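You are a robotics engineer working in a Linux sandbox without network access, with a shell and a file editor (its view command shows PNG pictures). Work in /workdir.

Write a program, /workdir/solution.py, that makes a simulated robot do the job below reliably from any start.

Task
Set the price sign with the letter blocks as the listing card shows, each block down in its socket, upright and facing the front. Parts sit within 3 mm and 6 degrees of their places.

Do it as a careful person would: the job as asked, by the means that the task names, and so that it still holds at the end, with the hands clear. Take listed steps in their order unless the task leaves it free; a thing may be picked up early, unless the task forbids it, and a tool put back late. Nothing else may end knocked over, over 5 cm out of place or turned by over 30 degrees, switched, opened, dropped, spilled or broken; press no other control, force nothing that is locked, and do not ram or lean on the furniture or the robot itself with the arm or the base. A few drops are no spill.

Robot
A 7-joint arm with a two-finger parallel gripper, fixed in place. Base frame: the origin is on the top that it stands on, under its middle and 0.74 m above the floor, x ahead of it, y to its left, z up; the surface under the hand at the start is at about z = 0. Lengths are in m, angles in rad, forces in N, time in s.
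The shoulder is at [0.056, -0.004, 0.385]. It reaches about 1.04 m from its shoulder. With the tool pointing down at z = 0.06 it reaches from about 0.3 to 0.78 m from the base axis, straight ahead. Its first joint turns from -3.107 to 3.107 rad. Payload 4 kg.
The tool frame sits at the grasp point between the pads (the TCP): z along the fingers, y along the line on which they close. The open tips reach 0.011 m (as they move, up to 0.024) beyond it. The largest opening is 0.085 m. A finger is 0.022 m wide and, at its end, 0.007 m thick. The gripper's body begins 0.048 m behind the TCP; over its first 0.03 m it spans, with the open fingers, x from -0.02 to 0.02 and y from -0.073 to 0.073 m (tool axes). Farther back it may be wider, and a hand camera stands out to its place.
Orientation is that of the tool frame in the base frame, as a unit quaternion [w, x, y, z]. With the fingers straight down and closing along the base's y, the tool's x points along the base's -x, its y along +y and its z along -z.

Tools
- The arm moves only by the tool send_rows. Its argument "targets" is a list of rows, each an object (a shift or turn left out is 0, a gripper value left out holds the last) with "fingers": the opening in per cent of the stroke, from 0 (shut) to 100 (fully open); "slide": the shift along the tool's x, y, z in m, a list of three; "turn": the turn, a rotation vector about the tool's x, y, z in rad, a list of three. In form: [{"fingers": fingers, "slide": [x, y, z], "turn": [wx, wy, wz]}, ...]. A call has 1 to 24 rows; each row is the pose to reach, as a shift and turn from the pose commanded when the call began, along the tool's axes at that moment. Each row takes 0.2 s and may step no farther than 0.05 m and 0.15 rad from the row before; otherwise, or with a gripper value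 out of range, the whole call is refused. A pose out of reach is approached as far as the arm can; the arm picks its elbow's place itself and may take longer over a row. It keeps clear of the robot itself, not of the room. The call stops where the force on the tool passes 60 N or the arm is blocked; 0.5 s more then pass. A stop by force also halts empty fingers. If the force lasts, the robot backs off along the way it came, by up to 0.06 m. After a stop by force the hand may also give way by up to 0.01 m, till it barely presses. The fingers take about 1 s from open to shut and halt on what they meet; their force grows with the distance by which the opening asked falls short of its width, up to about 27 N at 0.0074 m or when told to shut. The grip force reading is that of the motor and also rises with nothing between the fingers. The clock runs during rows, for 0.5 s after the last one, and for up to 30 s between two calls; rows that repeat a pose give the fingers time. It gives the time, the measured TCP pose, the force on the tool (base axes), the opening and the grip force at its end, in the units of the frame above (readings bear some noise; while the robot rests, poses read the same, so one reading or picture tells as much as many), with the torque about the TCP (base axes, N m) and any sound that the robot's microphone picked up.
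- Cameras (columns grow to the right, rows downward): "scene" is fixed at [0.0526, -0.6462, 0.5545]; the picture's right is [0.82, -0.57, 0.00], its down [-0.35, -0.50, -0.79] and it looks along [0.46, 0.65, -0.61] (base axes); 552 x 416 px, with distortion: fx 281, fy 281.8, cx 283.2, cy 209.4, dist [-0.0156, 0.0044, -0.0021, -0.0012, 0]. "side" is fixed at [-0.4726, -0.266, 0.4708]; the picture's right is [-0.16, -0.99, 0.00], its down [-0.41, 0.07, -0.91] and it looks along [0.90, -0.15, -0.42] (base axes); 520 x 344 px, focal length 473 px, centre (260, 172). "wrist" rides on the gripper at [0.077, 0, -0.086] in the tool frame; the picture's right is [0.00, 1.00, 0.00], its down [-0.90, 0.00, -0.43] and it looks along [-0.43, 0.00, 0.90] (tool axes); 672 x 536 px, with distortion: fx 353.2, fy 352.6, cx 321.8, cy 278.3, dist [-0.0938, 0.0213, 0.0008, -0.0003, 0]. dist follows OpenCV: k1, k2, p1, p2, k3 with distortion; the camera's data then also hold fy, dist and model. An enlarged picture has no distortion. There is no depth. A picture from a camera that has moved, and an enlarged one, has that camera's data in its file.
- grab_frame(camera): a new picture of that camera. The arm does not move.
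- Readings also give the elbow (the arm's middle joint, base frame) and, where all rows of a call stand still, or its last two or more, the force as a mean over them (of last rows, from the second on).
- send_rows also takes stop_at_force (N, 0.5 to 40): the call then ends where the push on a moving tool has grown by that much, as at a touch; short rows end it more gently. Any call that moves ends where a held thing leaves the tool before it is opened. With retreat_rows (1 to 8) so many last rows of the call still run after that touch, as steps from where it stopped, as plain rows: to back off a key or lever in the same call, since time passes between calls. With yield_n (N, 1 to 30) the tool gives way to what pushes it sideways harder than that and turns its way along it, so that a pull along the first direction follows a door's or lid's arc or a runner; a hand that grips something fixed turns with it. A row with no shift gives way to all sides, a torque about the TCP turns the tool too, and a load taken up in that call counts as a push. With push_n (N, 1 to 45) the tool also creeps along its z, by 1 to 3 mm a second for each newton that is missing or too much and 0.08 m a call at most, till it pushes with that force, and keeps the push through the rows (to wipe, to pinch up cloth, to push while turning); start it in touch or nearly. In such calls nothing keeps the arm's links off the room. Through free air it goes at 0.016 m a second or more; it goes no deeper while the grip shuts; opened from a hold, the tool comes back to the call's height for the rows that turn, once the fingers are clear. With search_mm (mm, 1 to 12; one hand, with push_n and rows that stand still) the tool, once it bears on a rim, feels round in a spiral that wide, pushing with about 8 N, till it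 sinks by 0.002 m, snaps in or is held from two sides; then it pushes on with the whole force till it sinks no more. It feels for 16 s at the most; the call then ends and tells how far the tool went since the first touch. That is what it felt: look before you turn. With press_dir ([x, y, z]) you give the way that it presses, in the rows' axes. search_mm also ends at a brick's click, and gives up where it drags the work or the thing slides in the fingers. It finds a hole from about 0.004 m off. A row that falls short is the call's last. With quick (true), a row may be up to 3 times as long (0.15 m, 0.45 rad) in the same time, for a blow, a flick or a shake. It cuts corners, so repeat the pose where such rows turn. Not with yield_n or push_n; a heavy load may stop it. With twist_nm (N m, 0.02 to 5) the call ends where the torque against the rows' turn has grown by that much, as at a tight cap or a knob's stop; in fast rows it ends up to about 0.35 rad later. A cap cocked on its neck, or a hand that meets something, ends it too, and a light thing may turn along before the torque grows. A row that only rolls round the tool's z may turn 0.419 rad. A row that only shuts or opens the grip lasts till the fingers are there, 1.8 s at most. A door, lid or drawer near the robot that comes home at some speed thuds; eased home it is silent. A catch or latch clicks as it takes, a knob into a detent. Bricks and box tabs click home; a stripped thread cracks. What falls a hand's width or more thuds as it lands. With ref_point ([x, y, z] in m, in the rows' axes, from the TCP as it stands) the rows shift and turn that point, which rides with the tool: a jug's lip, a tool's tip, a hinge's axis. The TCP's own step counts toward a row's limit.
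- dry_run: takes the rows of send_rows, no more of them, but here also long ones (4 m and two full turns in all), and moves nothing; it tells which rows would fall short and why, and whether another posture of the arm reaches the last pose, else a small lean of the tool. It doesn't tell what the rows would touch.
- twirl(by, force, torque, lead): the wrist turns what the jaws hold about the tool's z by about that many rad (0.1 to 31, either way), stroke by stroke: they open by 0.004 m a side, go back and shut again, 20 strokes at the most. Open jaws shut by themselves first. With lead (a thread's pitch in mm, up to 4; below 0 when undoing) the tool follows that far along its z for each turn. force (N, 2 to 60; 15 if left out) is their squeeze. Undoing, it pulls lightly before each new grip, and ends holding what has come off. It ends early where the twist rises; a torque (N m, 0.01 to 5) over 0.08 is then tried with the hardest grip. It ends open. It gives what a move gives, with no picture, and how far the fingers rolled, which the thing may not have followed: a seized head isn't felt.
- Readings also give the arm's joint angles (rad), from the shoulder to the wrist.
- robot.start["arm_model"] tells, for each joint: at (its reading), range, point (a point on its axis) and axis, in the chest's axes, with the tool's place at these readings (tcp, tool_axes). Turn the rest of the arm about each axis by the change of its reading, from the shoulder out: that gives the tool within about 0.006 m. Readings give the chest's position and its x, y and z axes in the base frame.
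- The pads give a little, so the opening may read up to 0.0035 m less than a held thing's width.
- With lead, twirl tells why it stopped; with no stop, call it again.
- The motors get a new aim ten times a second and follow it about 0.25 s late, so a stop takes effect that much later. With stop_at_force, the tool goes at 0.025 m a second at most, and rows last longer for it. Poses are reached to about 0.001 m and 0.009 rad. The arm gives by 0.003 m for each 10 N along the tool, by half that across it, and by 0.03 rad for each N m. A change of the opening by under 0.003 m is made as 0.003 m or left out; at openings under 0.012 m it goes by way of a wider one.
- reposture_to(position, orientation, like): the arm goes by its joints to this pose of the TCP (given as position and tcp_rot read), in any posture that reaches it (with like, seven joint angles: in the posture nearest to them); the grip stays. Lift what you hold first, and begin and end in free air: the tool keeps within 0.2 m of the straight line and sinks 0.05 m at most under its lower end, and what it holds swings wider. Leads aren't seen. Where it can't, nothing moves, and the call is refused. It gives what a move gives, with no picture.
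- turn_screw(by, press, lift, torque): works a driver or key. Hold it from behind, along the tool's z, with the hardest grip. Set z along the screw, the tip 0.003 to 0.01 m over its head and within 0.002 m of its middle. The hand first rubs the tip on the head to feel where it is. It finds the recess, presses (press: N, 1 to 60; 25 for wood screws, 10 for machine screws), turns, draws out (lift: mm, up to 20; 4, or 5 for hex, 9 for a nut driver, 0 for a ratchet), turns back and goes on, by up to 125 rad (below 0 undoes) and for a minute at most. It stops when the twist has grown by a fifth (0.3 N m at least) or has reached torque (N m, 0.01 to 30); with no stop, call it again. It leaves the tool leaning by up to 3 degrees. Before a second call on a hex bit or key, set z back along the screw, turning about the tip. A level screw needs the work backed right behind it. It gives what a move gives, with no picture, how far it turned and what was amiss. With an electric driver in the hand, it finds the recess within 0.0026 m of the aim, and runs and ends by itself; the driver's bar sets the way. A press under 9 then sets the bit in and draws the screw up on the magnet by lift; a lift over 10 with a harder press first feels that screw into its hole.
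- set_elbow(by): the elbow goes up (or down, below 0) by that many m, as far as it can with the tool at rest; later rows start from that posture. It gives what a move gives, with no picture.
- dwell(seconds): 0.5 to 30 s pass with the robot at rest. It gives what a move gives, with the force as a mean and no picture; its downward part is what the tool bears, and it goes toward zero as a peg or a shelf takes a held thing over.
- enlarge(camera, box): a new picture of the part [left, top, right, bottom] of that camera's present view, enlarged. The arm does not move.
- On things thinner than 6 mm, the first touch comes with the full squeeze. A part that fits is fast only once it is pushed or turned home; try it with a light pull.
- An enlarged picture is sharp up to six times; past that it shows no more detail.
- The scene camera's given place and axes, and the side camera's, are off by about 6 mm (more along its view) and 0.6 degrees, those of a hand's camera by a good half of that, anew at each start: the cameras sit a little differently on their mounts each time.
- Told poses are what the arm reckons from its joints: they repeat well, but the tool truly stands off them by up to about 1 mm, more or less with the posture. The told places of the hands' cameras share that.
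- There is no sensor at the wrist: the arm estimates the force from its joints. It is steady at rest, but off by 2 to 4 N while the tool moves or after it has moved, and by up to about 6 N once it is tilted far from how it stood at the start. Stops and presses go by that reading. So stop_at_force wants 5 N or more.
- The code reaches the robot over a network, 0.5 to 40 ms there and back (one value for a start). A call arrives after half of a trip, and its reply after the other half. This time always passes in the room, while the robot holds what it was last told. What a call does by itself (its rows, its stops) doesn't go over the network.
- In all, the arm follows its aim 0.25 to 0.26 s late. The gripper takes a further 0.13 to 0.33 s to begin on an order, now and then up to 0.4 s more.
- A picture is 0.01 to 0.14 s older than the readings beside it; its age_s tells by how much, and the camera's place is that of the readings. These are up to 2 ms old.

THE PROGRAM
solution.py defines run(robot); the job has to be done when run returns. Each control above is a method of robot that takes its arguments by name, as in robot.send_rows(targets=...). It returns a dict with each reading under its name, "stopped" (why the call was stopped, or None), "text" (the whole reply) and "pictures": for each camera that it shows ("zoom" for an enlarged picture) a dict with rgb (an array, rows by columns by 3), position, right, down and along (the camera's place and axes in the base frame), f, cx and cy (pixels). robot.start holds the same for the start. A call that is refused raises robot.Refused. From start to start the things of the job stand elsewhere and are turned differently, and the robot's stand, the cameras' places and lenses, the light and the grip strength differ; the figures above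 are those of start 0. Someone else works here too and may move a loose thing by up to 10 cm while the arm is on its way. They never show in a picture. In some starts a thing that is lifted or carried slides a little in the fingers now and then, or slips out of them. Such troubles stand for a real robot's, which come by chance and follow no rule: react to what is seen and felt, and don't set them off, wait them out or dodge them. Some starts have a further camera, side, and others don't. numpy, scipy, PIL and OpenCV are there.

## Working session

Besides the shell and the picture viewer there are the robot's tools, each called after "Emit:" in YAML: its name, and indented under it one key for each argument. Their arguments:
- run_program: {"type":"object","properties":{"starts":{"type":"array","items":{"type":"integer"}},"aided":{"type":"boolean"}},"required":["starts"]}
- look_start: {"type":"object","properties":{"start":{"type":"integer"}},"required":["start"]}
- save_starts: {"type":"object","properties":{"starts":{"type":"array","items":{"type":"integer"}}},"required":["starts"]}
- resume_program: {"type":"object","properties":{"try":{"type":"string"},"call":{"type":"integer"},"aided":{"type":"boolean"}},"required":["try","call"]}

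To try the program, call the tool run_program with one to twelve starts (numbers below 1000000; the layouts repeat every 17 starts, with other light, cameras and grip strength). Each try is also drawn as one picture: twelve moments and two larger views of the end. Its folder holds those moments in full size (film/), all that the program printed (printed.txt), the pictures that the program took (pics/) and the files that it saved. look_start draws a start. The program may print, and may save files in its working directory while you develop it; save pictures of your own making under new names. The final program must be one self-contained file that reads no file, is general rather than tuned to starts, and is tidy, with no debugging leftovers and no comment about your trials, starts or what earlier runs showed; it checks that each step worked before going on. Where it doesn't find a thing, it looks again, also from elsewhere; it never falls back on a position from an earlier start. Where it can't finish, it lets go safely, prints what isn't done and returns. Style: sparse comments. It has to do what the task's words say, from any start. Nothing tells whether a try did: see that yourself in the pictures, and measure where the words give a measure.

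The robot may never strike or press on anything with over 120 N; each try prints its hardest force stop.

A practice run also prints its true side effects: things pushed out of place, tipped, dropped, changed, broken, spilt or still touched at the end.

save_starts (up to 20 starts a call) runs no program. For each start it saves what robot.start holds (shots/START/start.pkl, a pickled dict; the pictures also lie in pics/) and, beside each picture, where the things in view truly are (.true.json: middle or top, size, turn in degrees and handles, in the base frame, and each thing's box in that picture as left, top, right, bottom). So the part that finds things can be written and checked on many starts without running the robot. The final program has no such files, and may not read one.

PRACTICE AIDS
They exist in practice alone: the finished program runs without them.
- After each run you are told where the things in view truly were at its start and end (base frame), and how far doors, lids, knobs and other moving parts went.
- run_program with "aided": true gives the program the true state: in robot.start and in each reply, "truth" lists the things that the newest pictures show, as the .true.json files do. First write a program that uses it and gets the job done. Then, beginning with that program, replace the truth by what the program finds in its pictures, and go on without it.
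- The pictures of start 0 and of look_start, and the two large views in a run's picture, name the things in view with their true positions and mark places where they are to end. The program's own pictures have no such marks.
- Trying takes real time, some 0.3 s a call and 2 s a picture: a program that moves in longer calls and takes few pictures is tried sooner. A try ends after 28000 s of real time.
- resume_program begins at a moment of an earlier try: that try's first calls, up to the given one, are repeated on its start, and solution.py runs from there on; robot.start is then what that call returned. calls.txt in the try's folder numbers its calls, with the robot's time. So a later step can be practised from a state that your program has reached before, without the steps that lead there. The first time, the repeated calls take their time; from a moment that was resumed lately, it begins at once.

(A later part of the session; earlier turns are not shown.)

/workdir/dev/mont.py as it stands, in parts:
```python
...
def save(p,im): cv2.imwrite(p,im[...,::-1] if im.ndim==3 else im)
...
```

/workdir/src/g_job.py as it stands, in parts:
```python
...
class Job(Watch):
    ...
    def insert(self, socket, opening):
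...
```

```bash
cd /workdir && cat src/e_plan.py src/c_arm.py
```

```text
# ---------------------------------------------------------------- choosing a grasp

HOVER = 0.065
CARRY = 0.085
MARGIN = 0.006
PICK_TILT, TABLE_TILT, SOCKET_TILT = 1.15, 0.95, 0.65
HEADINGS = 8

Grasp = namedtuple("Grasp", "pose width cost")
Pass = namedtuple("Pass", "cost tool opening")
Plan = namedtuple("Plan", "cost grasp pick lift target put")


def all_grasps():
    """Tool poses in a block's frame, leaning about the line on which the fingers close."""
    closings = [(turn(UP * k * np.pi / 2), 0.024, (0.01, 0.003, -0.008)) for k in range(4)]
    closings += [(turn(EX * k * np.pi / 2), 0.038, (0,)) for k in (-1, 1)]
    for (base, width, heights), lean in itertools.product(closings, np.arange(-24, 24) * np.pi / 24):
        R = base @ turn(EY * lean) @ FINGERS_DOWN
        for height, (depth, cost) in itertools.product(heights, ((0.008, 0), (0.004, 0.2), (0, 0.5))):
            yield Grasp(pose(UP * height + R[:, 2] * (depth - tip_reach(width)), R), width, cost + (width > 0.03))


GRASPS = list(all_grasps())
GRASP_WAYS = np.array([grasp.pose[:3, 2] for grasp in GRASPS])
GRASP_COSTS = np.array([grasp.cost for grasp in GRASPS])


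def tilts(T):
    return np.arccos(np.clip(-GRASP_WAYS @ T[2, :3], -1, 1))


def backed_off(tool, distance=HOVER):
    return shifted(tool, -tool[:3, 2] * distance)


def tightness(gap):
    return 3 * max(1 - gap / MARGIN, 0) ** 2 if gap > 0.001 else np.inf


def sweep_gap(boxes, tool, way, obstacles):
    steps = np.append(np.arange(0, norm(way), 0.012), norm(way))
    return clearance(joined(placed(boxes, shifted(tool, unit(way) * s)) for s in steps), obstacles, MARGIN)


def strain(arm, *tools):
    if not all(arm.reaches(T) for T in tools):
        return np.inf
    return max(30 * max(0.03 - arm.slack(T), 0) + 0.05 * arm.roll(T) ** 2 + 2 * max(0.1 - arm.bend(T), 0)
               for T in tools)


def open_pass(arm, T, grasp, obstacles, plays):
    """The open hand's way to or from a block, along the fingers."""
    tool = T @ grasp.pose
    cost = strain(arm, tool, backed_off(tool))
    if cost == np.inf:
        return Pass(cost, tool, 0)
    shut = clearance(placed(hand_boxes(grasp.width), tool), obstacles, MARGIN)
    options = []
    for k, play in enumerate(plays):
        gap = min(shut, sweep_gap(hand_boxes(grasp.width + play), tool, -tool[:3, 2] * HOVER, obstacles))
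        options.append(Pass(cost + 0.3 * k + tightness(gap), tool, grasp.width + play))
        if gap >= shut:
            break
    return min(options, key=lambda p: p.cost)


def loaded_way(arm, T, grasp, obstacles, straight):
    """The cost and the shift that take a gripped block up to the carrying height."""
    tool, rise = T @ grasp.pose, max(CARRY - underside(T), 0.02)
    touching = clearance(block_box(T), obstacles, MARGIN)
    options = []
    for k, slant in enumerate((0,) if straight else (0, 0.5, 1)):
        way = UP * (1 - slant) - tool[:3, 2] * slant
        way = way * rise / way[2]
        cost = strain(arm, shifted(tool, way)) + 0.05 * k
        if cost < np.inf and (slant == 0 or sweep_gap(block_box(T), pose(way / 4), way * 0.75, obstacles)
                              > min(touching + 0.004, 0.004)):
            cost += tightness(sweep_gap(hand_boxes(grasp.width), tool, way, obstacles))
            options.append((cost, way))
    return min(options, key=lambda o: o[0], default=(np.inf, None))


def best_plan(arm, block, start, targets, obstacles, to_socket):
    """The best way to take a block from a pose to one of the (pose, cost) targets, or None."""
    shunned, seated = (block.shunned, block.socket) if start is block.T else ([], None)
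    here = tilts(start)
    options = []
    for k, (target, extra) in enumerate(targets):
        there = tilts(target)
        rough = GRASP_COSTS + here + 1.5 * there + extra
        steep = (here < PICK_TILT) & (there < (SOCKET_TILT if to_socket else TABLE_TILT))
        options += [(rough[g], g, k) for g in np.flatnonzero(steep)]

    @functools.cache
    def take(g):
        if (to_socket and GRASPS[g].width > 0.03) or any(apart(start @ GRASPS[g].pose, T)[1] < 0.2 for T in shunned):
            return np.inf, None, None
        pick = open_pass(arm, start, GRASPS[g], obstacles, (0.016, 0.009))
        cost, way = loaded_way(arm, start, GRASPS[g], obstacles, seated) if pick.cost < np.inf else (0, None)
        return pick.cost + cost, pick, way

    best = None
    for rough, g, k in sorted(options):
        if best and rough >= best.cost:
            break
        grasp, target = GRASPS[g], targets[k][0]
        cost, pick, lift = take(g)
        if rough + cost < (best.cost if best else np.inf):
            put = open_pass(arm, target, grasp, obstacles, (0.009,))
            if put.cost < np.inf:
                cost += rough + put.cost + loaded_way(arm, target, grasp, obstacles, True)[0]
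                if cost < (best.cost if best else np.inf):
                    best = Plan(cost, grasp, pick, lift, target, put)
    return best


def resting_poses(spot, yaw):
    """Ways to set a block down on a spot: standing, then lying on each side, at each heading."""
    turns = [np.eye(3)] + [LYING @ turn(UP * k * np.pi / 2) for k in range(4)]
    for R, k in itertools.product(turns, range(HEADINGS)):
        T = pose(spot, turn(UP * (yaw + k * 2 * np.pi / HEADINGS)) @ R)
        yield shifted(T, UP * (spot[2] - underside(T)))


# ---------------------------------------------------------------- the arm

def tool_turn(yaw, tilt):
    return turn(tilt) @ turn(UP * yaw) @ FINGERS_DOWN


def yaw_and_tilt(R):
    axis = np.cross(-UP, R[:, 2])
    tilt = unit(axis) * np.arctan2(norm(axis), -R[2, 2])
    return heading(turn(-tilt) @ R), tilt


def percent(opening):
    return float(np.clip(100 * opening / STROKE, 0, 100))


class Arm:
    def __init__(self, robot):
        self.robot = robot
        self.state = robot.start
        self.aim = self.tool
        model = robot.start["arm_model"]
        joints = np.array(model["point"]) + robot.start["chest position"]
        self.shoulder = np.array([joints[0, 0], joints[0, 1], joints[1, 2]])
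        self.wrist_back = norm(np.array(model["tcp"]) - model["point"][5])
        self.upper, self.fore = norm(joints[3] - joints[1]), norm(joints[5] - joints[3])
        self.nearest = abs(self.upper + self.fore * np.exp(1j * model["range"][3][1]))

    @property
    def tool(self):
        w, x, y, z = self.state["tcp_rot"]
        return pose(self.state["position"], Rotation.from_quat([x, y, z, w]).as_matrix())

    @property
    def opening(self):
        return float(np.clip(self.state["opening"], 0, STROKE))

    def bearing(self, point):
        return np.arctan2(*(point - self.shoulder)[1::-1])

    def wrist(self, T):
        return T[:3, 3] - T[:3, 2] * self.wrist_back - self.shoulder

    def roll(self, T):
        """The hand's turn from the middle of its last joint, where the camera is on the far side."""
        return wrap(yaw_and_tilt(T[:3, :3])[0] - self.bearing(self.shoulder + self.wrist(T)))

    def bend(self, T):
        """The hand's angle inward from the line of the forearm. Near zero the wrist may flip over."""
        out = self.wrist(T)
        cosine = (out @ out + self.fore ** 2 - self.upper ** 2) / (2 * norm(out) * self.fore)
        forearm = np.arctan2(out[2], norm(out[:2])) - np.arccos(np.clip(cosine, -1, 1))
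        return forearm - np.arctan2(T[2, 2], T[:2, 2] @ unit(out[:2]))

    def slack(self, T):
        """How far the wrist is from the inner or outer end of its reach."""
        distance = norm(self.wrist(T))
        return min(distance - self.nearest, self.upper + self.fore - distance)

    def reaches(self, T):
        return self.slack(T) > 0.012 and abs(self.roll(T)) < 2.5

    def into_reach(self, T):
        for _ in range(20):
            if self.slack(T) > 0.01:
                break
            out = self.wrist(T)
            T = shifted(T, unit(out * [1, 1, 0]) * (0.005 if norm(out) < self.nearest + 0.1 else -0.005))
        return T

    def twisted(self):
        joints = self.state["joint angles"]
        return max(abs(joints[2]), abs(joints[4]) - 0.3) > 0.9

    def line(self, A, B, stride=0.04, ease=True):
        """Poses from A to B that never roll the hand through the end of its last joint."""
        (yaw_a, tilt_a), (yaw_b, tilt_b) = yaw_and_tilt(A[:3, :3]), yaw_and_tilt(B[:3, :3])
        swing = wrap(yaw_b - yaw_a)
        if abs(swing) > 1:
            rolled = self.roll(B) - self.roll(A)
            swing = rolled + wrap(swing - rolled)
        length = max(norm(B[:3, 3] - A[:3, 3]) / stride, (abs(swing) + norm(tilt_b - tilt_a)) / 0.135)
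        count = max(1, int(np.ceil(length)))
        steps = np.ones(count)
        if ease and length > 1:
            steps = np.concatenate([[0.5], np.ones(max(count - 1, 1)), [0.5]])
        return [pose(A[:3, 3] + (B[:3, 3] - A[:3, 3]) * t,
                     tool_turn(yaw_a + swing * t, tilt_a + (tilt_b - tilt_a) * t))
                for t in np.cumsum(steps) / steps.sum()]

    def rows(self, poses):
        rows, last = [], np.zeros(3)
        for T in poses:
            step = inv(self.aim) @ T
            short = turn_vector(step[:3, :3])
            last = min((short, short - 2 * np.pi * unit(short)), key=lambda v: norm(v - last))
            rows.append({"slide": step[:3, 3].tolist(), "turn": last.tolist()})
        return rows

    def can_follow(self, *ways):
        poses = [way[k] for way in ways for k in np.unique(np.linspace(len(way) - 1, 0, 24 // len(ways)).astype(int))]
        try:
            return "fall short" not in self.robot.dry_run(targets=self.rows(poses))["text"]
        except self.robot.Refused:
            return True

    def follow(self, poses, opening=None, **options):
        """Runs through the poses; gives why the arm stopped, or None."""
        poses = [T for A, B in itertools.pairwise([self.aim, *poses])
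                 for T in ([B] if np.less(apart(A, B), (0.048, 0.145)).all() else self.line(A, B, ease=False))]
        for first in range(0, len(poses), 20):
            part = poses[first:first + 20]
            rows = self.rows(part)
            if opening is not None:
                rows = [dict(row, fingers=percent(opening)) for row in rows]
            self.state = self.robot.send_rows(targets=rows, **options)
            self.aim = part[-1]
            distance, angle = apart(self.tool, self.aim)
            if self.state["stopped"] or "push_n" in options or distance > 0.004 or angle > 0.03:
                self.aim = self.tool
            if self.state["stopped"] or distance > 0.008 or angle > 0.06:
                return self.state["stopped"] or "fell short"
        return None

    def move(self, T, stride=0.04, **options):
        return self.follow(self.line(self.aim, T, stride) + [T], **options)

    def grip(self, opening):
        self.follow([self.aim], opening)

    def unwind(self):
        """Turns the camera outward and brings the joints to the middle of their ranges."""
        bearing = self.bearing(self.aim[:3, 3])
        x, y, z, w = Rotation.from_matrix(tool_turn(bearing, np.zeros(3))).as_quat()
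        self.state = self.robot.reposture_to(position=self.aim[:3, 3].tolist(), orientation=[w, x, y, z],
                                             like=[bearing, 0.4, 0, 1.7, 0, 1.0, 0])
        self.aim = self.tool
```

```bash
cd /workdir && grep -v "hold d\|  pre\|STOP [0-9]*: touch\|PUSH\|release" runs/028_start59/log.txt | cut -c1-250 | uniq | head -150
```

```text
  22.9 #14 find_sign -> ([478.2, -31.0, -0.0], np.float64(-13.5), [0.7, -1.0, 2.1])
  30.5 #24 observe [715.1, -1.2, 48.0] gone [] new ?~(717,-2,27)0.78 A(655,2,27)1.00 X~(779,-5,27)1.00 T(714,-63,27)1.00 8~(652,-60,27)1.00 ?~(776,-67,27)0.57 C(720,60,27)1.00 ?~(658,64,27)0.71 1(782,57,27)1.00
  39.6 #30 observe [237.7, 10.2, 48.0] gone [] new J(237,13,27)1.00 ?~(175,18,27)0.69 E(170,-43,27)1.00 S~(181,80,27)0.99 ?~(232,-49,27)0.70 ?~(299,7,27)0.70 ?~(243,75,27)0.87 $~(293,-54,27)1.00 K(304,69,27)1.00
  44.6 #33 note_spares -> [('a', [717.0, -2.0]), ('b', [776.0, -67.0]), ('c', [658.0, 64.0]), ('d', [175.0, 18.0]), ('e', [232.0, -49.0]), ('f', [299.0, 7.0]), ('g', [243.0, 74.0])]
  51.4 #36 examine X X [778.8, -5.5, 27.0] -> X True 1.0 True
  51.4 #36 note_spares -> [('a', [717.0, -2.0]), ('b', [775.0, -67.0]), ('c', [658.0, 64.0]), ('d', [175.0, 18.0]), ('e', [232.0, -49.0]), ('f', [299.0, 7.0]), ('g', [243.0, 74.0])]
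  58.0 #39 examine $ $ [293.5, -54.5, 27.0] -> $ True 1.0 True
  58.0 #39 note_spares -> [('a', [717.0, -2.0]), ('b', [775.0, -67.0]), ('c', [658.0, 64.0]), ('d', [175.0, 18.0]), ('e', [231.0, -49.0]), ('f', [299.0, 7.0]), ('g', [243.0, 74.0])]
  65.4 #42 examine 8 8 [651.5, -59.8, 27.0] -> 8 True 1.0 True
  65.4 #42 note_spares -> [('a', [717.0, -2.0]), ('b', [775.0, -67.0]), ('c', [658.0, 64.0]), ('d', [175.0, 18.0]), ('e', [231.0, -49.0]), ('f', [299.0, 7.0]), ('g', [243.0, 74.0])]
  65.4 #43 pick E to [530, -8, 51] up c1.62 tilt 30>30 roll 6>60 w24
  89.0 #54 DROP E [455.1, -8.8, 131.9] 0.0
  89.0 #54 STUCK step the arm stopped on its way (dropped)
  90.3 #55 search E
  90.3 #55 comb ([455.0, -9.0], True, {})
  93.5 #58 observe [455.1, -8.8, 48.0] gone [] new ?~_(474,-69,34)0.00
 120.0 #71 examine E ? [474.1, -69.7, 33.5] -> E True 1.0 True
 120.0 #71 search -> True
 127.1 #74 free_spot -> [445.1, -167.6, -0.0]
 127.1 #75 pick E to [445, -168, 19] up c5.39 tilt 37>52 roll 24>129 w24
 150.7 #90 pick $ to [484, -68, 28] up c0.61 tilt 8>7 roll 6>80 w24
 169.9 #99   sign True [1.2, 0.3, 0.4] 0.7
 181.2 #108 pick J to [413, 19, 50] up c1.02 tilt 15>15 roll -3>-13 w24
 196.5 #116 STOP 4: the held thing left the tool F [-1.7, 0.2, 0.7] [339.6, 15.3, 129.8]
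 196.5 #116 STUCK step the arm stopped on its way (stopped in row 4: the held thing left the tool; the commanded pose is now the measured one)
 198.4 #117 search J
 198.4 #117 comb ([340.0, 15.0], True, {})
 201.8 #120 observe [339.6, 15.3, 48.0] gone [] new ?~_(267,-25,20)0.00
 220.4 #129 examine J ? [267.4, -23.3, 20.0] -> J True 1.0 True
 220.4 #129 search -> True
 228.5 #132 free_spot -> [562.1, -195.7, -0.0]
 228.5 #132 hindrance e
 233.0 #135 free_spot -> [562.1, -195.7, -0.0]
 233.0 #136 pick e to [562, -196, 19] up c1.97 tilt 23>23 roll 6>6 w24
 255.1 #146 DROP e [503.9, -168.9, 128.6] 0.0
 255.1 #146 STUCK step the arm stopped on its way (dropped)
 256.4 #147 search e
 256.4 #147 comb ([504.0, -169.0], True, {})
 258.8 #150 observe [503.9, -168.9, 48.0] gone [] new ?~_(594,-247,12)0.00
 279.5 #160 examine e ? [593.3, -247.2, 12.0] -> e True 0.98 True
 279.5 #160 search -> True
 285.7 #163 free_spot -> [353.6, -207.2, -0.0]
 285.7 #164 pick J to [354, -207, 19] up c3.10 tilt 38>52 roll -46>-112 w24
 305.0 #175 DROP J [357.4, -189.5, 128.2] 0.0
 305.0 #175 STUCK step the arm stopped on its way (dropped)
 306.3 #176 search J
 306.3 #176 comb ([357.0, -190.0], True, {})
 310.5 #177 JOINTS [0.319, 0.956, 0.253, 2.145, 1.025, 0.756, -2.943]
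 310.5 #177 STRAIGHTEN [0.876, 1.356, 1.131, 2.166, -0.565, 0.496, -1.368] -> [0.319, 0.956, 0.253, 2.145, 1.025, 0.756, -2.943]
 313.5 #180 observe [357.4, -189.5, 48.0] gone [] new ?~_(403,-215,12)0.00
 338.8 #191 examine J ? [402.3, -215.2, 12.0] -> J True 1.0 True
 338.8 #191 search -> True
 345.9 #194 free_spot -> [523.2, -186.3, -0.0]
 345.9 #195 pick J to [523, -186, 19] up c3.82 tilt 37>52 roll -107>-56 w24
 370.8 #210 pick e to [231, -49, 27] up c2.95 tilt 38>52 roll 104>4 w24
 385.2 #213 STRAIGHTEN [-1.312, 1.566, -1.316, 1.147, 0.791, 1.162, 1.422] -> [-0.918, 1.18, -0.122, 1.171, -0.581, 1.093, 2.234]
 396.9 #223 DROP e [484.7, -206.7, 120.2] 0.0
 396.9 #223 STUCK step the arm stopped on its way (dropped)
 398.2 #224 search e
 398.2 #224 comb ([485.0, -207.0], True, {})
 411.9 #234 comb ([431.0, -226.0], False, {})
 421.3 #235 STRAIGHTEN [-0.147, 0.651, 0.963, 2.101, -1.269, 1.026, -0.902] -> [-0.501, 0.506, 0.422, 2.089, -1.075, 0.721, -1.065]
 424.5 #238 comb ([587.0, -263.0], False, {})
 427.6 #241 comb ([469.0, -70.0], False, {})
 430.8 #244 comb ([624.0, -108.0], False, {})
 434.1 #247 comb ([276.0, -188.0], False, {})
 438.5 #250 comb ([313.0, -33.0], False, {})
 441.4 #253 comb ([431.0, -226.0], True, {})
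 457.6 #263 comb ([587.0, -263.0], True, {})
 479.0 #273 comb ([469.0, -70.0], True, {})
 501.7 #283 search -> False
 501.7 #283 search e
 501.7 #283 comb ([485.0, -207.0], True, {})
 524.1 #293 comb ([431.0, -226.0], False, {})
 535.0 #296 comb ([587.0, -263.0], False, {})
 538.2 #299 comb ([469.0, -70.0], False, {})
 541.4 #302 comb ([624.0, -107.0], False, {})
 544.5 #305 comb ([276.0, -188.0], False, {})
 548.9 #308 comb ([313.0, -33.0], False, {})
 551.9 #311 comb ([431.0, -226.0], True, {})
 568.3 #321 comb ([587.0, -263.0], True, {})
 590.8 #331 comb ([469.0, -70.0], True, {})
 613.8 #341 search -> False
 613.8 #342 pick S to [426, -54, 29] up c1.82 tilt 30>30 roll -20>-4 w24
 654.5 #361 pick C to [471, 6, 51] up c0.18 tilt 0>0 roll -8>76 w24
 685.1 #380 pick 1 to [514, -75, 29] up c1.84 tilt 8>7 roll -96>-4 w24
 717.3 #399 pick X to [397, -47, 29] up c1.16 tilt 8>8 roll -4>-6 w24
 749.0 #419 pick 8 to [543, -82, 29] up c0.33 tilt 0>0 roll 1>-4 w24
 775.0 #437 pick K to [500, -2, 50] up c0.36 tilt 8>7 roll -16>-12 w24
 799.1 #455 pick J to [413, 19, 50] up c0.31 tilt 0>0 roll 99>-16 w24
 825.0 #474 pick A to [443, 13, 51] up c0.01 tilt 0>0 roll -6>-15 w24
 852.2 #493 pick E to [530, -9, 51] up c0.17 tilt 0>0 roll -75>-12 w24
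 879.6 #512 pick T to [559, -16, 51] up c0.00 tilt 0>0 roll 3>-12 w24
 902.3 #529 inspect 
 914.4 #538 END real 742
```

```bash
cd /workdir && cat dev/t_plan.py; cat dev/truth.py | head -60; cat src/a_geom.py | sed -n 1,202p; ls shots
```

```text
import sys,time; sys.path.insert(0,'dev'); sys.path.insert(0,'.')
from mont import *
from solution import *
from truth import things
NAMES=dict(zip(SOCKETS,['letter j','letter a','letter c','letter k','letter e','letter t','letter x','letter s','dollar sign','digit one','digit eight']))
TXT=dict(zip(SOCKETS,'JACKETXS$18'))
for s in sys.argv[1:]:
    class R: start=pickle.load(open(f'shots/{s}/start.pkl','rb'))
    room=Room(R); tr=things(s); P=lambda t:pose(t['centre'],turn(UP*np.radians(t['yaw'])))
    room.sign=sign=shifted(P(tr['price sign base']),-UP*.022)
    room.card=card_boxes(sign@pose([0,0.19,0]))
    B={k[:-6]:Block(P(t)) for k,t in tr.items() if k.endswith('block')}; room.blocks=list(B.values())
    print('==',s)
    for sock,n in NAMES.items():
        if n not in B: continue
        out=[]
        for full in (0,1):
            t=time.time()
            ob=joined([room.obstacles(B[n])]+[block_box(seat(sign,o)) for o in SOCKETS if o!=sock and full])
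            p=best_plan(room.arm,B[n],[(seat(sign,sock),0)],ob,False,sock)
            out.append('none %.1fs'%(time.time()-t) if p is None else 'c%.2f tilt %2.0f %s roll %4.0f>%4.0f g%.1f op%.0f %.1fs'%(p.cost,np.degrees(np.arccos(-p.pick.tool[2,2])),'row' if abs(p.grasp.pose[0,1])>.5 else 'f-b',np.degrees(room.arm.roll(p.pick.tool)),np.degrees(room.arm.roll(p.put.tool)),p.grasp.cost,p.pick.opening*1e3,time.time()-t))
        print(TXT[sock],' | '.join(out))
import json,glob,os,numpy as np
def things(s):
    T={}
    for f in glob.glob(f'shots/{s}/pics/*.true.json'):
        for t in json.load(open(f))['things']: T[t['name']]=t
    return T
if __name__=='__main__':
    ss=sorted(int(os.path.basename(d)) for d in glob.glob('shots/*'))
    names=set()
    for s in ss:
        T=things(s); names|=set(T)
        print(s,len(T),[(n,T[n]['centre'],T[n]['yaw']) for n in T if 'block' not in n.split()[-1]])
    print(names)
    for s in [1,6,13]:
        T=things(s)
        for n in T: print(s,n,T[n]['centre'],T[n]['size'],T[n]['yaw'],T[n]['tilt'], {k:v for k,v in T[n].items() if k not in('centre','size','yaw','tilt','box','name')})
"""Sets the price sign: reads the listing card, finds the letter blocks and seats each in its socket."""
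import copy
import functools
import itertools
from collections import Counter, namedtuple

import cv2
import numpy as np
from scipy.spatial.transform import Rotation

EX, EY, UP = np.eye(3)

# Part sizes in m. Blocks and sign have x to the right, y to the back and z up.
BLOCK = np.array([0.012, 0.012, 0.019])
BLOCK_ROUNDING = 0.0012
BOARD_TOP = 0.008
SIGN = np.array([0.105, 0.068])
ROW_Y = {"back": 0.034, "front": -0.034}
ROW_TOP = {"back": 0.044, "front": 0.022}
PITCH = 0.030
RIM = 0.01265
SOCKET_DEPTH = 0.012
SOCKETS = [("back", c) for c in range(6)] + [("front", c) for c in (0, 1, 3, 4, 5)]
CARD = np.array([0.42, 0.305])
CARD_LEAN = np.radians(30)
CELL_PITCH = 0.0642
CELL_UP = {"back": 0.1815, "front": 0.061}

STROKE = 0.085
CAMERA = np.array([0.077, 0.0, -0.086])
FINGERS_DOWN = np.diag([1.0, -1.0, -1.0])


class Stuck(Exception):
    """A step could not be done."""


# ---------------------------------------------------------------- geometry

def norm(v):
    return np.linalg.norm(v, axis=-1)


def unit(v):
    return v / np.maximum(norm(v), 1e-12)[..., None]


def wrap(angle):
    return (angle + np.pi) % (2 * np.pi) - np.pi


def turn(vector):
    return cv2.Rodrigues(np.asarray(vector, float))[0]


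def turn_vector(R):
    return Rotation.from_matrix(R).as_rotvec()


def pose(p=(0, 0, 0), R=None):
    T = np.eye(4)
    T[:3, 3] = p
    if R is not None:
        T[:3, :3] = R
    return T


def inv(T):
    return pose(-T[:3, :3].T @ T[:3, 3], T[:3, :3].T)


def carry(T, points):
    return np.asarray(points) @ T[:3, :3].T + T[:3, 3]


def shifted(T, by):
    return pose(T[:3, 3] + by, T[:3, :3])


def apart(A, B):
    return norm(A[:3, 3] - B[:3, 3]), norm(turn_vector(A[:3, :3].T @ B[:3, :3]))


def upright(T):
    return T[2, 2] > 0.99


def heading(T):
    return np.arctan2(T[1, 0], T[0, 0])


def box(centre, half, R=None):
    """A set of boxes is an array of rows: centre, half sizes, axes."""
    return np.concatenate([centre, half, (np.eye(3) if R is None else R).ravel()])[None]


def span(x, y, z):
    ends = np.array([x, y, z], float)
    return box(ends.mean(1), np.abs(ends[:, 1] - ends[:, 0]) / 2)


def drum(x, y, radius, z, n=4):
    half = [radius, radius * np.tan(np.pi / 2 / n), abs(z[1] - z[0]) / 2]
    return joined(box([x, y, np.mean(z)], half, turn(UP * np.pi * k / n)) for k in range(n))


def joined(sets):
    return np.concatenate([np.zeros((0, 15)), *sets])


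def placed(boxes, T):
    axes = T[:3, :3] @ boxes[:, 6:].reshape(-1, 3, 3)
    return np.hstack([carry(T, boxes[:, :3]), boxes[:, 3:6], axes.reshape(-1, 9)])


def block_box(T):
    return box(T[:3, 3], BLOCK, T[:3, :3])


def corners(T, half):
    return carry(T, np.array(list(itertools.product((-1, 1), repeat=3))) * half)


def underside(T):
    return T[2, 3] - np.abs(T[2, :3]) @ BLOCK


def clearance(a, b, most=0.02):
    """Least gap between two sets of boxes by separating axes; below 0 they overlap."""
    Ra, Rb = a[:, 6:].reshape(-1, 3, 3), b[:, 6:].reshape(-1, 3, 3)
    local = np.einsum("nmi,mik->nmk", a[:, None, :3] - b[None, :, :3], Rb)
    rough = norm(np.maximum(np.abs(local) - b[None, :, 3:6], 0)) - norm(a[:, 3:6])[:, None]
    i, j = np.nonzero(rough < most)
    if not len(i):
        return most
    A, B = Ra[i].transpose(0, 2, 1), Rb[j].transpose(0, 2, 1)
    axes = unit(np.concatenate([A, B, np.cross(A[:, :, None], B[:, None]).reshape(-1, 9, 3)], 1))
    gaps = (np.abs(axes @ (a[i, :3] - b[j, :3])[:, :, None])
            - np.abs(axes @ Ra[i]) @ a[i, 3:6, None] - np.abs(axes @ Rb[j]) @ b[j, 3:6, None])[..., 0]
    gaps[norm(axes) < 0.5] = -np.inf
    return min(most, gaps.max(1).min())


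def hidden(eye, points, boxes, grow=0.0):
    """Which points lie behind or inside one of the boxes."""
    R, half = boxes[:, 6:].reshape(-1, 3, 3), boxes[:, 3:6] + grow
    origin = np.einsum("mi,mik->mk", eye - boxes[:, :3], R)
    way = np.einsum("ni,mik->nmk", points - eye, R) + 1e-12
    t0, t1 = (-half - origin) / way, (half - origin) / way
    enter, leave = np.minimum(t0, t1).max(2), np.maximum(t0, t1).min(2)
    return ((enter < leave) & (enter > 0) & (enter < 1)).any(1)


def tip_reach(opening):
    return np.sqrt(0.0572 ** 2 - (opening / 2 - 0.0055) ** 2) - 0.0326


HAND_BODY = joined([
    span((-0.02, 0.02), (-0.03, 0.03), (-0.048, -0.07)),
    span((-0.02, 0.02), (-0.055, 0.055), (-0.062, -0.103)),
    drum(0, 0, 0.04, (-0.103, -0.33)),
    span((-0.056, -0.03), (-0.014, 0.014), (-0.084, -0.123)),
    span((0.03, 0.079), (-0.049, 0.049), (-0.139, -0.169)),
    span((0.035, 0.07), (-0.006, 0.006), (-0.103, -0.128)),
    box([0.082, 0, -0.1], [0.013, 0.015, 0.013], turn(EY * -0.445))])

STAND = joined([
    span((-0.087, 0.121), (-0.128, 0.216), (0.064, 0.101)),
    drum(0, 0, 0.115, (0, 0.064), 8),
    drum(0.06, 0, 0.05, (0.1, 0.45)),
    drum(-0.05, 0.17, 0.045, (0.1, 1.0))])


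@functools.lru_cache(maxsize=64)
def hand_boxes(opening):
    h, tip = opening / 2, tip_reach(opening)
    low, high = np.array([0, h + 0.023, tip - 0.049]), np.array([0, 0.061, tip - 0.097])
    link = high - low
    finger = joined([
        span((-0.011, 0.011), (h, h + 0.007), (tip - 0.04, tip)),
        span((-0.008, 0.008), (h + 0.007, h + 0.0135), (tip - 0.04, tip - 0.006)),
        span((-0.014, 0.014), (h, h + 0.018), (tip - 0.056, tip - 0.038)),
        box((low + high) / 2, [0.015, 0.007, norm(link) / 2 + 0.007],
            turn(EX * np.arctan2(link[1], -link[2]))),
        span((-0.02, 0.02), (h - 0.012, h + 0.012), (tip - 0.057, -0.07))])
    return joined([HAND_BODY, finger, placed(finger, pose(R=turn(UP * np.pi)))])


NOTHING = joined([])
SIGN_BOXES = joined([span((-SIGN[0], SIGN[0]), (0, SIGN[1]), (0, ROW_TOP["back"])),
                     span((-SIGN[0], SIGN[0]), (-SIGN[1], 0), (0, ROW_TOP["front"]))])


def socket_mouth(socket):
    row, column = socket
    return np.array([(column - 2.5) * PITCH, ROW_Y[row], ROW_TOP[row]])


def seat(sign, socket):
    return sign @ pose(socket_mouth(socket) + UP * (BLOCK[2] - SOCKET_DEPTH))


0
1
104
11
112
12
13
14
15
16
17
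18
19
210
215
27
3
34
36
4
44
5
51
6
7
8
9
```

View /workdir/runs/028_start59/film.png

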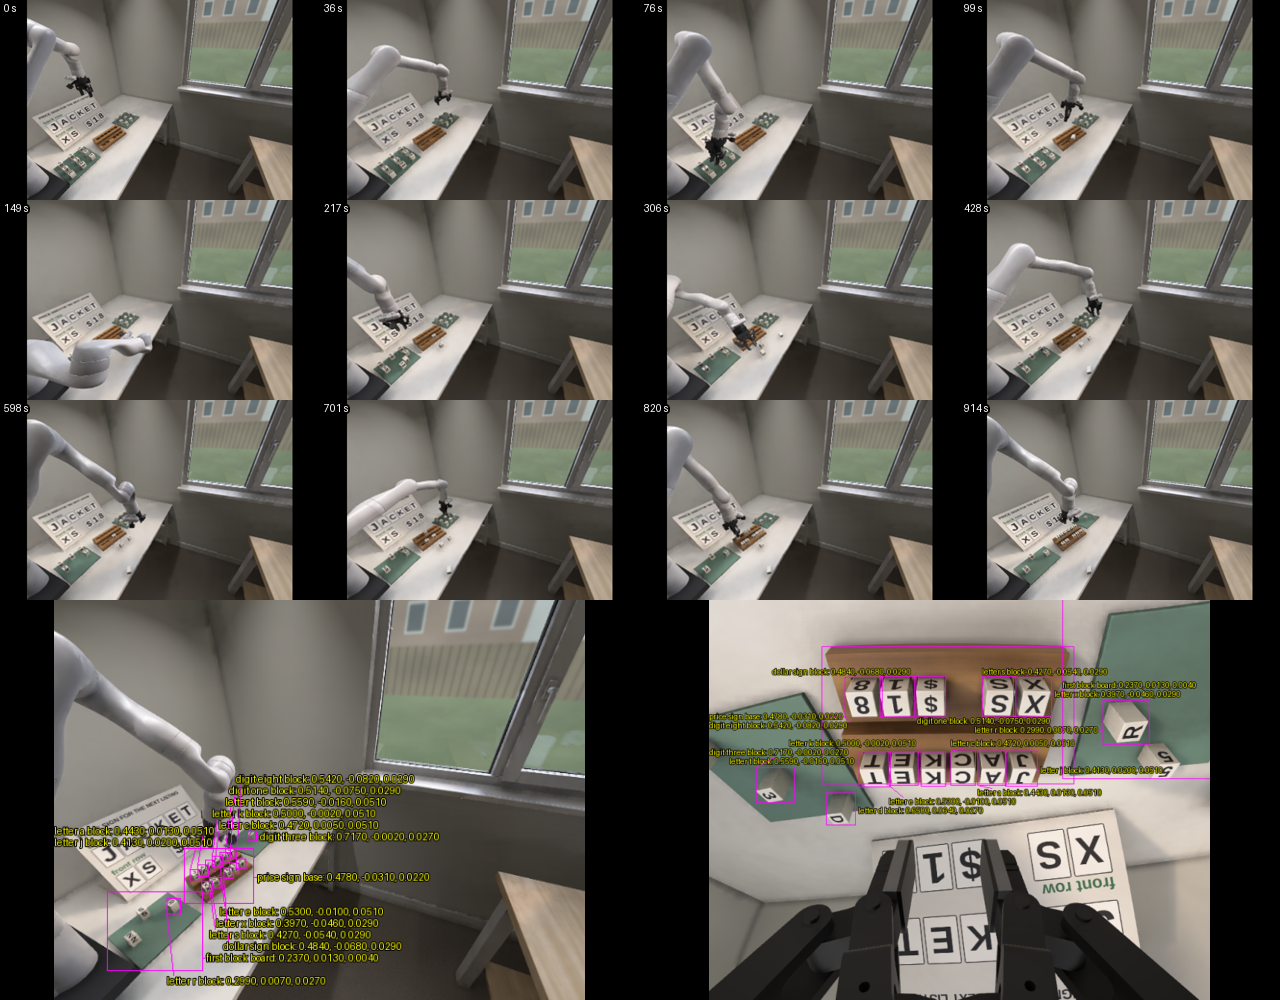

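```bash
cd /workdir && ls runs/028_start59 | head -50; ls runs/028_start59/film; ls runs/028_start59/pics | sed -n '95,135p' | tr '\n' ' '; awk '$1>370 && $1<415' runs/028_start59/log.txt | cut -c1-200
```

```text
024_obs.pkl
027_obs.pkl
030_obs.pkl
033_obs.pkl
058_obs.pkl
061_obs.pkl
064_obs.pkl
120_obs.pkl
123_obs.pkl
126_obs.pkl
150_obs.pkl
153_obs.pkl
157_obs.pkl
180_obs.pkl
183_obs.pkl
187_obs.pkl
204_hold.pkl
227_obs.pkl
230_obs.pkl
234_obs.pkl
238_obs.pkl
241_obs.pkl
244_obs.pkl
247_obs.pkl
250_obs.pkl
253_obs.pkl
256_obs.pkl
259_obs.pkl
263_obs.pkl
266_obs.pkl
269_obs.pkl
273_obs.pkl
276_obs.pkl
279_obs.pkl
283_obs.pkl
286_obs.pkl
289_obs.pkl
293_obs.pkl
296_obs.pkl
299_obs.pkl
302_obs.pkl
305_obs.pkl
308_obs.pkl
311_obs.pkl
314_obs.pkl
317_obs.pkl
321_obs.pkl
324_obs.pkl
327_obs.pkl
331_obs.pkl
00_0s.png
01_36s.png
02_76s.png
03_99s.png
04_149s.png
05_217s.png
06_306s.png
07_428s.png
08_598s.png
09_701s.png
10_820s.png
11_914s.png
187_zoom.json 187_zoom.png 191_zoom.json 191_zoom.png 194_wrist.json 194_wrist.png 198_zoom.json 198_zoom.png 201_zoom.json 201_zoom.png 213_zoom.json 213_zoom.png 216_zoom.json 216_zoom.png 221_zoom.json 221_zoom.png 225_zoom.json 225_zoom.png 229_wrist.json 229_wrist.png 232_zoom.json 232_zoom.png 235_zoom.json 235_zoom.png 240_zoom.json 240_zoom.png 245_zoom.json 245_zoom.png 252_zoom.json 252_zoom.png 255_zoom.json 255_zoom.png 264_zoom.json 264_zoom.png 268_zoom.json 268_zoom.png 272_zoom.json 272_zoom.png 276_zoom.json 276_zoom.png 280_zoom.json  370.8 #210 pick e to [231, -49, 27] up c2.95 tilt 38>52 roll 104>4 w24
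 385.2 #213 STRAIGHTEN [-1.312, 1.566, -1.316, 1.147, 0.791, 1.162, 1.422] -> [-0.918, 1.18, -0.122, 1.171, -0.581, 1.093, 2.234]
 389.7 #218   pre [8.0, 0.8, 30.5] true [8.5, 0.3, 30.5] up [611.2, 0.7, -791.4]
 396.9 #223 DROP e [484.7, -206.7, 120.2] 0.0
 396.9 #223 STUCK step the arm stopped on its way (dropped)
 398.2 #224 search e
 398.2 #224 comb ([485.0, -207.0], True, {})
 411.9 #234 comb ([431.0, -226.0], False, {})
```

```bash
cd /workdir && python3 - <<'E'
import sys,pickle,json,glob; sys.path.insert(0,'.')
from PIL import Image
im=Image.open('runs/028_start59/film/11_914s.png'); print(im.size)
im.resize((im.width*2,im.height*2),Image.LANCZOS).save('view/f59.png')
print(sorted(glob.glob('runs/028_start59/pics/*scene*')))
E
cat runs/028_start59/pics/*scene*.json | head -60 | tr -d '\n ' | cut -c1-700; sed -n 1,245p src/b_view.py
```

```text
(640, 400)
['runs/028_start59/pics/000_scene.json', 'runs/028_start59/pics/000_scene.png', 'runs/028_start59/pics/002_scene.json', 'runs/028_start59/pics/002_scene.png']
{"position":[0.0547,-0.6482,0.7152],"right":[0.3643,-0.9313,0.0],"down":[-0.4557,-0.1783,-0.8721],"along":[0.8122,0.3177,-0.4893],"f":226.9,"cx":283.2,"cy":209.4,"fy":227.6,"dist":[-0.0156,0.0044,-0.0021,-0.0012,0],"model":"radial","age_s":0.051}{"position":[0.0547,-0.6482,0.7152],"right":[0.3643,-0.9313,0.0],"down":[-0.4557,-0.1783,-0.8721],"along":[0.8122,0.3177,-0.4893],"f":226.9,"cx":283.2,"cy":209.4,"fy":227.6,"dist":[-0.0156,0.0044,-0.0021,-0.0012,0],"model":"radial","age_s":0.055}
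# ---------------------------------------------------------------- pictures

class View:
    """A picture with its camera; `mount` is the shared correction of the hand camera's place."""

    def __init__(self, picture, mount=None, hand=None):
        self.picture = picture
        self.told = pose(picture["position"], np.stack([picture[k] for k in ("right", "down", "along")], 1))
        self.mount = np.eye(4) if mount is None else mount
        self.hand = NOTHING if hand is None else hand
        self.size = np.array(picture["rgb"].shape[1::-1])
        self.levels = {0: np.log(picture["rgb"].astype(np.float32) + 12)}

    @property
    def camera(self):
        return self.told @ self.mount

    @property
    def eye(self):
        return self.camera[:3, 3]

    def project(self, points):
        camera, p = self.camera, self.picture
        local = (np.asarray(points) - camera[:3, 3]) @ camera[:3, :3]
        depth = np.maximum(local[..., 2], 1e-4)
        x, y = np.clip(local[..., 0] / depth, -9, 9), np.clip(local[..., 1] / depth, -9, 9)
        if p.get("dist") is not None:
            k1, k2, p1, p2, k3 = p["dist"]
            r2 = np.minimum(x * x + y * y, 3)
            k = 1 + r2 * (k1 + r2 * (k2 + r2 * k3))
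            x, y = (x * k + 2 * p1 * x * y + p2 * (r2 + 2 * x * x),
                    y * k + p1 * (r2 + 2 * y * y) + 2 * p2 * x * y)
        return np.stack([p["cx"] + p["f"] * x, p["cy"] + p.get("fy", p["f"]) * y], -1)

    def pixel(self, point):
        """The size of a pixel at that point."""
        camera = self.camera
        return max((point - camera[:3, 3]) @ camera[:3, 2], 0.02) / self.picture["f"]

    def within(self, points, margin=3):
        at = self.project(points)
        return ((at >= margin) & (at < self.size - 1 - margin)).all(-1)

    def sees(self, points, blockers):
        eye = self.eye
        return (self.within(points) & ~hidden(eye, points, self.hand, 0.0008)
                & ~hidden(eye, points, blockers, -0.0004))

    def sample(self, points, blur=0.0):
        """Log colours at a 2-D grid of points, blurred by about that many pixels."""
        level = round(blur * 2) / 2 if blur < 2 else round(blur)
        if level not in self.levels:
            self.levels[level] = cv2.GaussianBlur(self.levels[0], (0, 0), level)
        at = self.project(points).astype(np.float32)
        return cv2.remap(self.levels[level], at[..., 0], at[..., 1], cv2.INTER_LINEAR,
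                         borderMode=cv2.BORDER_REPLICATE)


def grid(T, half_x, half_y, step):
    """Points on the x-y plane of T, laid out like a picture seen from its +z."""
    nx, ny = int(round(half_x / step)), int(round(half_y / step))
    x, y = np.meshgrid(np.arange(-nx, nx + 1) * step, np.arange(ny, -ny - 1, -1) * step)
    return T[:3, 3] + x[..., None] * T[:3, 0] + y[..., None] * T[:3, 1]


def white_of(view):
    """The colour cast, from the bright half of the picture that is near to grey."""
    colours = view.levels[0][::4, ::4].reshape(-1, 3)
    light = colours.mean(1)
    tint = colours - light[:, None]
    plain = (np.ptp(tint, axis=1) < 0.35) & (light > np.median(light) - 0.1)
    return np.median(tint[plain], 0) if plain.mean() > 0.03 else np.zeros(3)


def is_wood(colours, white, least):
    r, g, b = np.moveaxis(colours - white, -1, 0)
    return (r - b > least) & (r - g > least / 3) & (g - b > least / 3)


def is_green(colours, white):
    r, g, b = np.moveaxis(colours - white, -1, 0)
    return (g - r > 0.12) & (g - b > -0.04)


def is_pale(colours, white, shaded=False):
    r, g, b = np.moveaxis(colours - white, -1, 0)
    warmest, darkest = (0.48, 30) if shaded else (0.22, 42)
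    return (g - r < 0.12) & (r - b < warmest) & (g > np.log(darkest))


def patches(view, test, centre, half, step):
    """Areas of a colour on a level plane, largest first: area, pose and half sizes of the bounding rectangle."""
    points = grid(pose(centre), half, half, step)
    mask = test(view.sample(points, 0.5), white_of(view)) & view.within(points, 0)
    mask = cv2.morphologyEx(mask.astype(np.uint8), cv2.MORPH_OPEN, np.ones((3, 3)))
    size = int(0.012 / step) | 1
    mask = cv2.morphologyEx(mask, cv2.MORPH_CLOSE, np.ones((size, size)))
    found = []
    for contour in cv2.findContours(mask, cv2.RETR_EXTERNAL, cv2.CHAIN_APPROX_SIMPLE)[0]:
        x, y = contour[:, 0].T
        (cx, cy), (w, h), angle = cv2.minAreaRect((points[y, x, :2] * 1000).astype(np.float32))
        if w < h:
            w, h, angle = h, w, angle + 90
        found.append((cv2.contourArea(contour) * step ** 2,
                      pose([cx / 1000, cy / 1000, 0], turn(UP * np.radians(angle))), np.array([w, h]) / 2000))
    return sorted(found, key=lambda f: -f[0])


# ---------------------------------------------------------------- fitting models to edges

def along(starts, ends, count):
    t = np.linspace(0.14, 0.86, count)[None, :, None]
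    points = starts[:, None] * (1 - t) + ends[:, None] * t
    return points.reshape(-1, 3), np.repeat(unit(ends - starts), count, 0)


def outline(centre, half_x, half_y):
    starts = centre + np.array([[-1, -1, 0], [1, -1, 0], [1, 1, 0], [-1, 1, 0]]) * [half_x, half_y, 0]
    return starts, np.roll(starts, -1, 0)


def block_edges(T, eye):
    local = carry(inv(T), eye)
    facing = (np.abs(local) - BLOCK) / norm(local) > 0.045
    starts, ends = [], []
    for k in range(3):
        i, j = (k + 1) % 3, (k + 2) % 3
        for si, sj in itertools.product((-1, 1), repeat=2):
            shown = int(facing[i] and si * local[i] > 0) + int(facing[j] and sj * local[j] > 0)
            if not shown:
                continue
            out, axis = np.zeros(3), np.eye(3)[k]
            out[[i, j]] = si, sj
            middle = out * (BLOCK - BLOCK_ROUNDING)
            normal = unit(out if shown == 2 else np.cross(middle - local, axis))
            middle = middle + normal * np.sign(normal @ out) * BLOCK_ROUNDING
            starts.append(middle - axis * BLOCK[k])
            ends.append(middle + axis * BLOCK[k])
    points, ways = along(np.reshape(starts, (-1, 3)), np.reshape(ends, (-1, 3)), 7)
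    return carry(T, points), ways @ T[:3, :3].T, np.zeros(len(points))


def sign_edges(filled=()):
    """The edge model of the sign and the blocks in it: points, directions, and 1 where the left side is darker."""
    parts = [(*along(*outline(socket_mouth(s), RIM, RIM), 5), np.ones(20)) for s in SOCKETS if s not in filled]
    for row, sides in (("back", [1, 2, 3]), ("front", [0, 1, 3])):
        starts, ends = outline(np.array([0, ROW_Y[row], ROW_TOP[row]]), SIGN[0] - 0.0002, SIGN[1] / 2 - 0.0002)
        for k in sides:
            count = 14 if k % 2 else 44
            parts.append((*along(starts[[k]], ends[[k]], count), np.zeros(count)))
    seats = [seat(np.eye(4), s) for s in filled]
    solid = joined([SIGN_BOXES, *map(block_box, seats)])

    def edges(T, eye):
        eye = carry(inv(T), eye)
        points, ways, dark = map(np.concatenate, zip(*parts, *(block_edges(S, eye) for S in seats)))
        shown = ~hidden(eye, points, solid, -0.0008)
        return carry(T, points[shown]), ways[shown] @ T[:3, :3].T, dark[shown]
    return edges


def match_edges(view, model, T, reach, blockers):
    """For each visible model point: the point, its normal, the offset of the picture's edge and its contrast."""
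    points, ways, dark = model(T, view.eye)
    shown = view.sees(points, blockers)
    points, ways, dark = points[shown], ways[shown], dark[shown]
    normals = unit(np.cross(ways, points - view.eye))
    if not len(points):
        return points, normals, np.zeros(0), np.zeros(0)
    pixel = view.pixel(points.mean(0))
    step = max(reach / 14, pixel / 2)
    count = max(int(round(reach / step)), 3) + 2
    steps = np.arange(-count, count + 1) * step
    lines = points[:, None] + normals[:, None] * steps[:, None]
    profile = sum(view.sample(lines + ways[:, None] * t, max(0.8 * step / pixel, 0.5))
                  for t in (-0.0012, -0.0004, 0.0004, 0.0012)) / 4
    jump = profile[:, 3:] + profile[:, 2:-1] - profile[:, 1:-2] - profile[:, :-3]
    contrast = np.where(dark[:, None] > 0, -jump.mean(2), np.sqrt((jump ** 2).mean(2))) / 2
    at = (steps[1:-2] + steps[2:-1]) / 2
    left, mid, right = contrast[:, :-2], contrast[:, 1:-1], contrast[:, 2:]
    peaks = np.where((mid >= left) & (mid > right), np.maximum(mid, 0), 0)
    best = (np.sqrt(np.minimum(peaks, 0.4)) * np.exp(-(at[1:-1] / (reach + pixel)) ** 2)).argmax(1)
    left, mid, right, peak = (v[np.arange(len(best)), best] for v in (left, mid, right, peaks))
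    fine = np.clip(0.5 * (left - right) / np.minimum(left - 2 * mid + right, -1e-6), -0.5, 0.5)
    return points, normals, at[1:-1][best] + fine * step, peak


def robust_solve(J, offsets, contrast, scale, prior, expected):
    weight = np.clip(contrast / 0.06, 0, 1) ** 2 / scale ** 2 / 4
    step = np.zeros(J.shape[1])
    for width in (4, 2, 1, 1):
        w = weight / (1 + ((offsets - J @ step) / (width * scale)) ** 2) ** 2
        step = np.linalg.solve(J.T @ (J * w[:, None]) + np.diag(prior ** -2.0),
                               J.T @ (w * offsets) + expected * prior ** -2.0)
    return step


def nudged(T, step):
    return pose(T[:3, 3] + step[:3], turn(step[3:]) @ T[:3, :3])


LEVEL = np.array([0.02, 0.02, 1e-6, 1e-6, 1e-6, 0.5])
LEVEL_ANY_HEIGHT = np.array([0.02, 0.02, 0.01, 1e-6, 1e-6, 0.5])
NEARLY_STILL = np.array([0.002, 0.002, 0.001, 1e-6, 1e-6, 0.02])
FREE = np.array([0.02, 0.02, 0.02, 0.5, 0.5, 0.5])


def fit(views, model, T, reaches, blockers, freedom=LEVEL, axes=np.eye(3)):
    """Moves a model onto the pictures' edges. `freedom` is how far it may shift along and turn about `axes`.

    Gives the pose, the share of its visible edges that were found, and their number."""
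    moved = np.zeros(6)
    for reach in reaches:
        points, normals, offsets, contrast = (
            np.concatenate(v) for v in zip(*(match_edges(view, model, T, reach, blockers) for view in views)))
        if len(points) < 10:
            return T, 0.0, len(points)
        J = np.hstack([normals @ axes, np.cross(points - T[:3, 3], normals) @ axes])
        step = robust_solve(J, offsets, contrast, max(reach / 4, 0.0002), freedom, -moved)
        moved += step
        T = nudged(T, np.concatenate([axes @ step[:3], axes @ step[3:]]))
    tolerance = max(0.0007, 1.2 * max(view.pixel(T[:3, 3]) for view in views))
    return T, np.mean((np.abs(offsets - J @ step) < tolerance) & (contrast > 0.02)), len(points)


def calibrate(views, seen, model, sign, mount):
    """From where each view has seen the sign, solves for its pose and, in place, for the hand camera's mount."""
    prior = np.concatenate([LEVEL, [0.01] * 3, [0.01] * 3])
    for reach, scale in ((0.002, 0.01), (0.003, 0.001), (0.002, 0.0007), (0.001, 0.0005), (0.001, 0.0005)):
        rows, offsets, contrast = [], [], []
        for view, T in zip(views, seen):
            points, normals, offset, strength = match_edges(view, model, T, reach, NOTHING)
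            axes = view.camera[:3, :3]
            rows.append(np.hstack([normals, np.cross(points - sign[:3, 3], normals),
                                   -normals @ axes, -np.cross(points - view.eye, normals) @ axes]))
            offsets.append(offset + (normals * (points - carry(sign @ inv(T), points))).sum(1))
            contrast.append(strength)
        expected = np.concatenate([np.zeros(6), -mount[:3, 3], -turn_vector(mount[:3, :3])])
        step = robust_solve(*map(np.concatenate, (rows, offsets, contrast)), scale, prior, expected)
        sign = nudged(sign, step[:6])
        seen = [sign] * len(views)
        mount[:] = mount @ pose(step[6:9], turn(step[9:]))
    return sign
```

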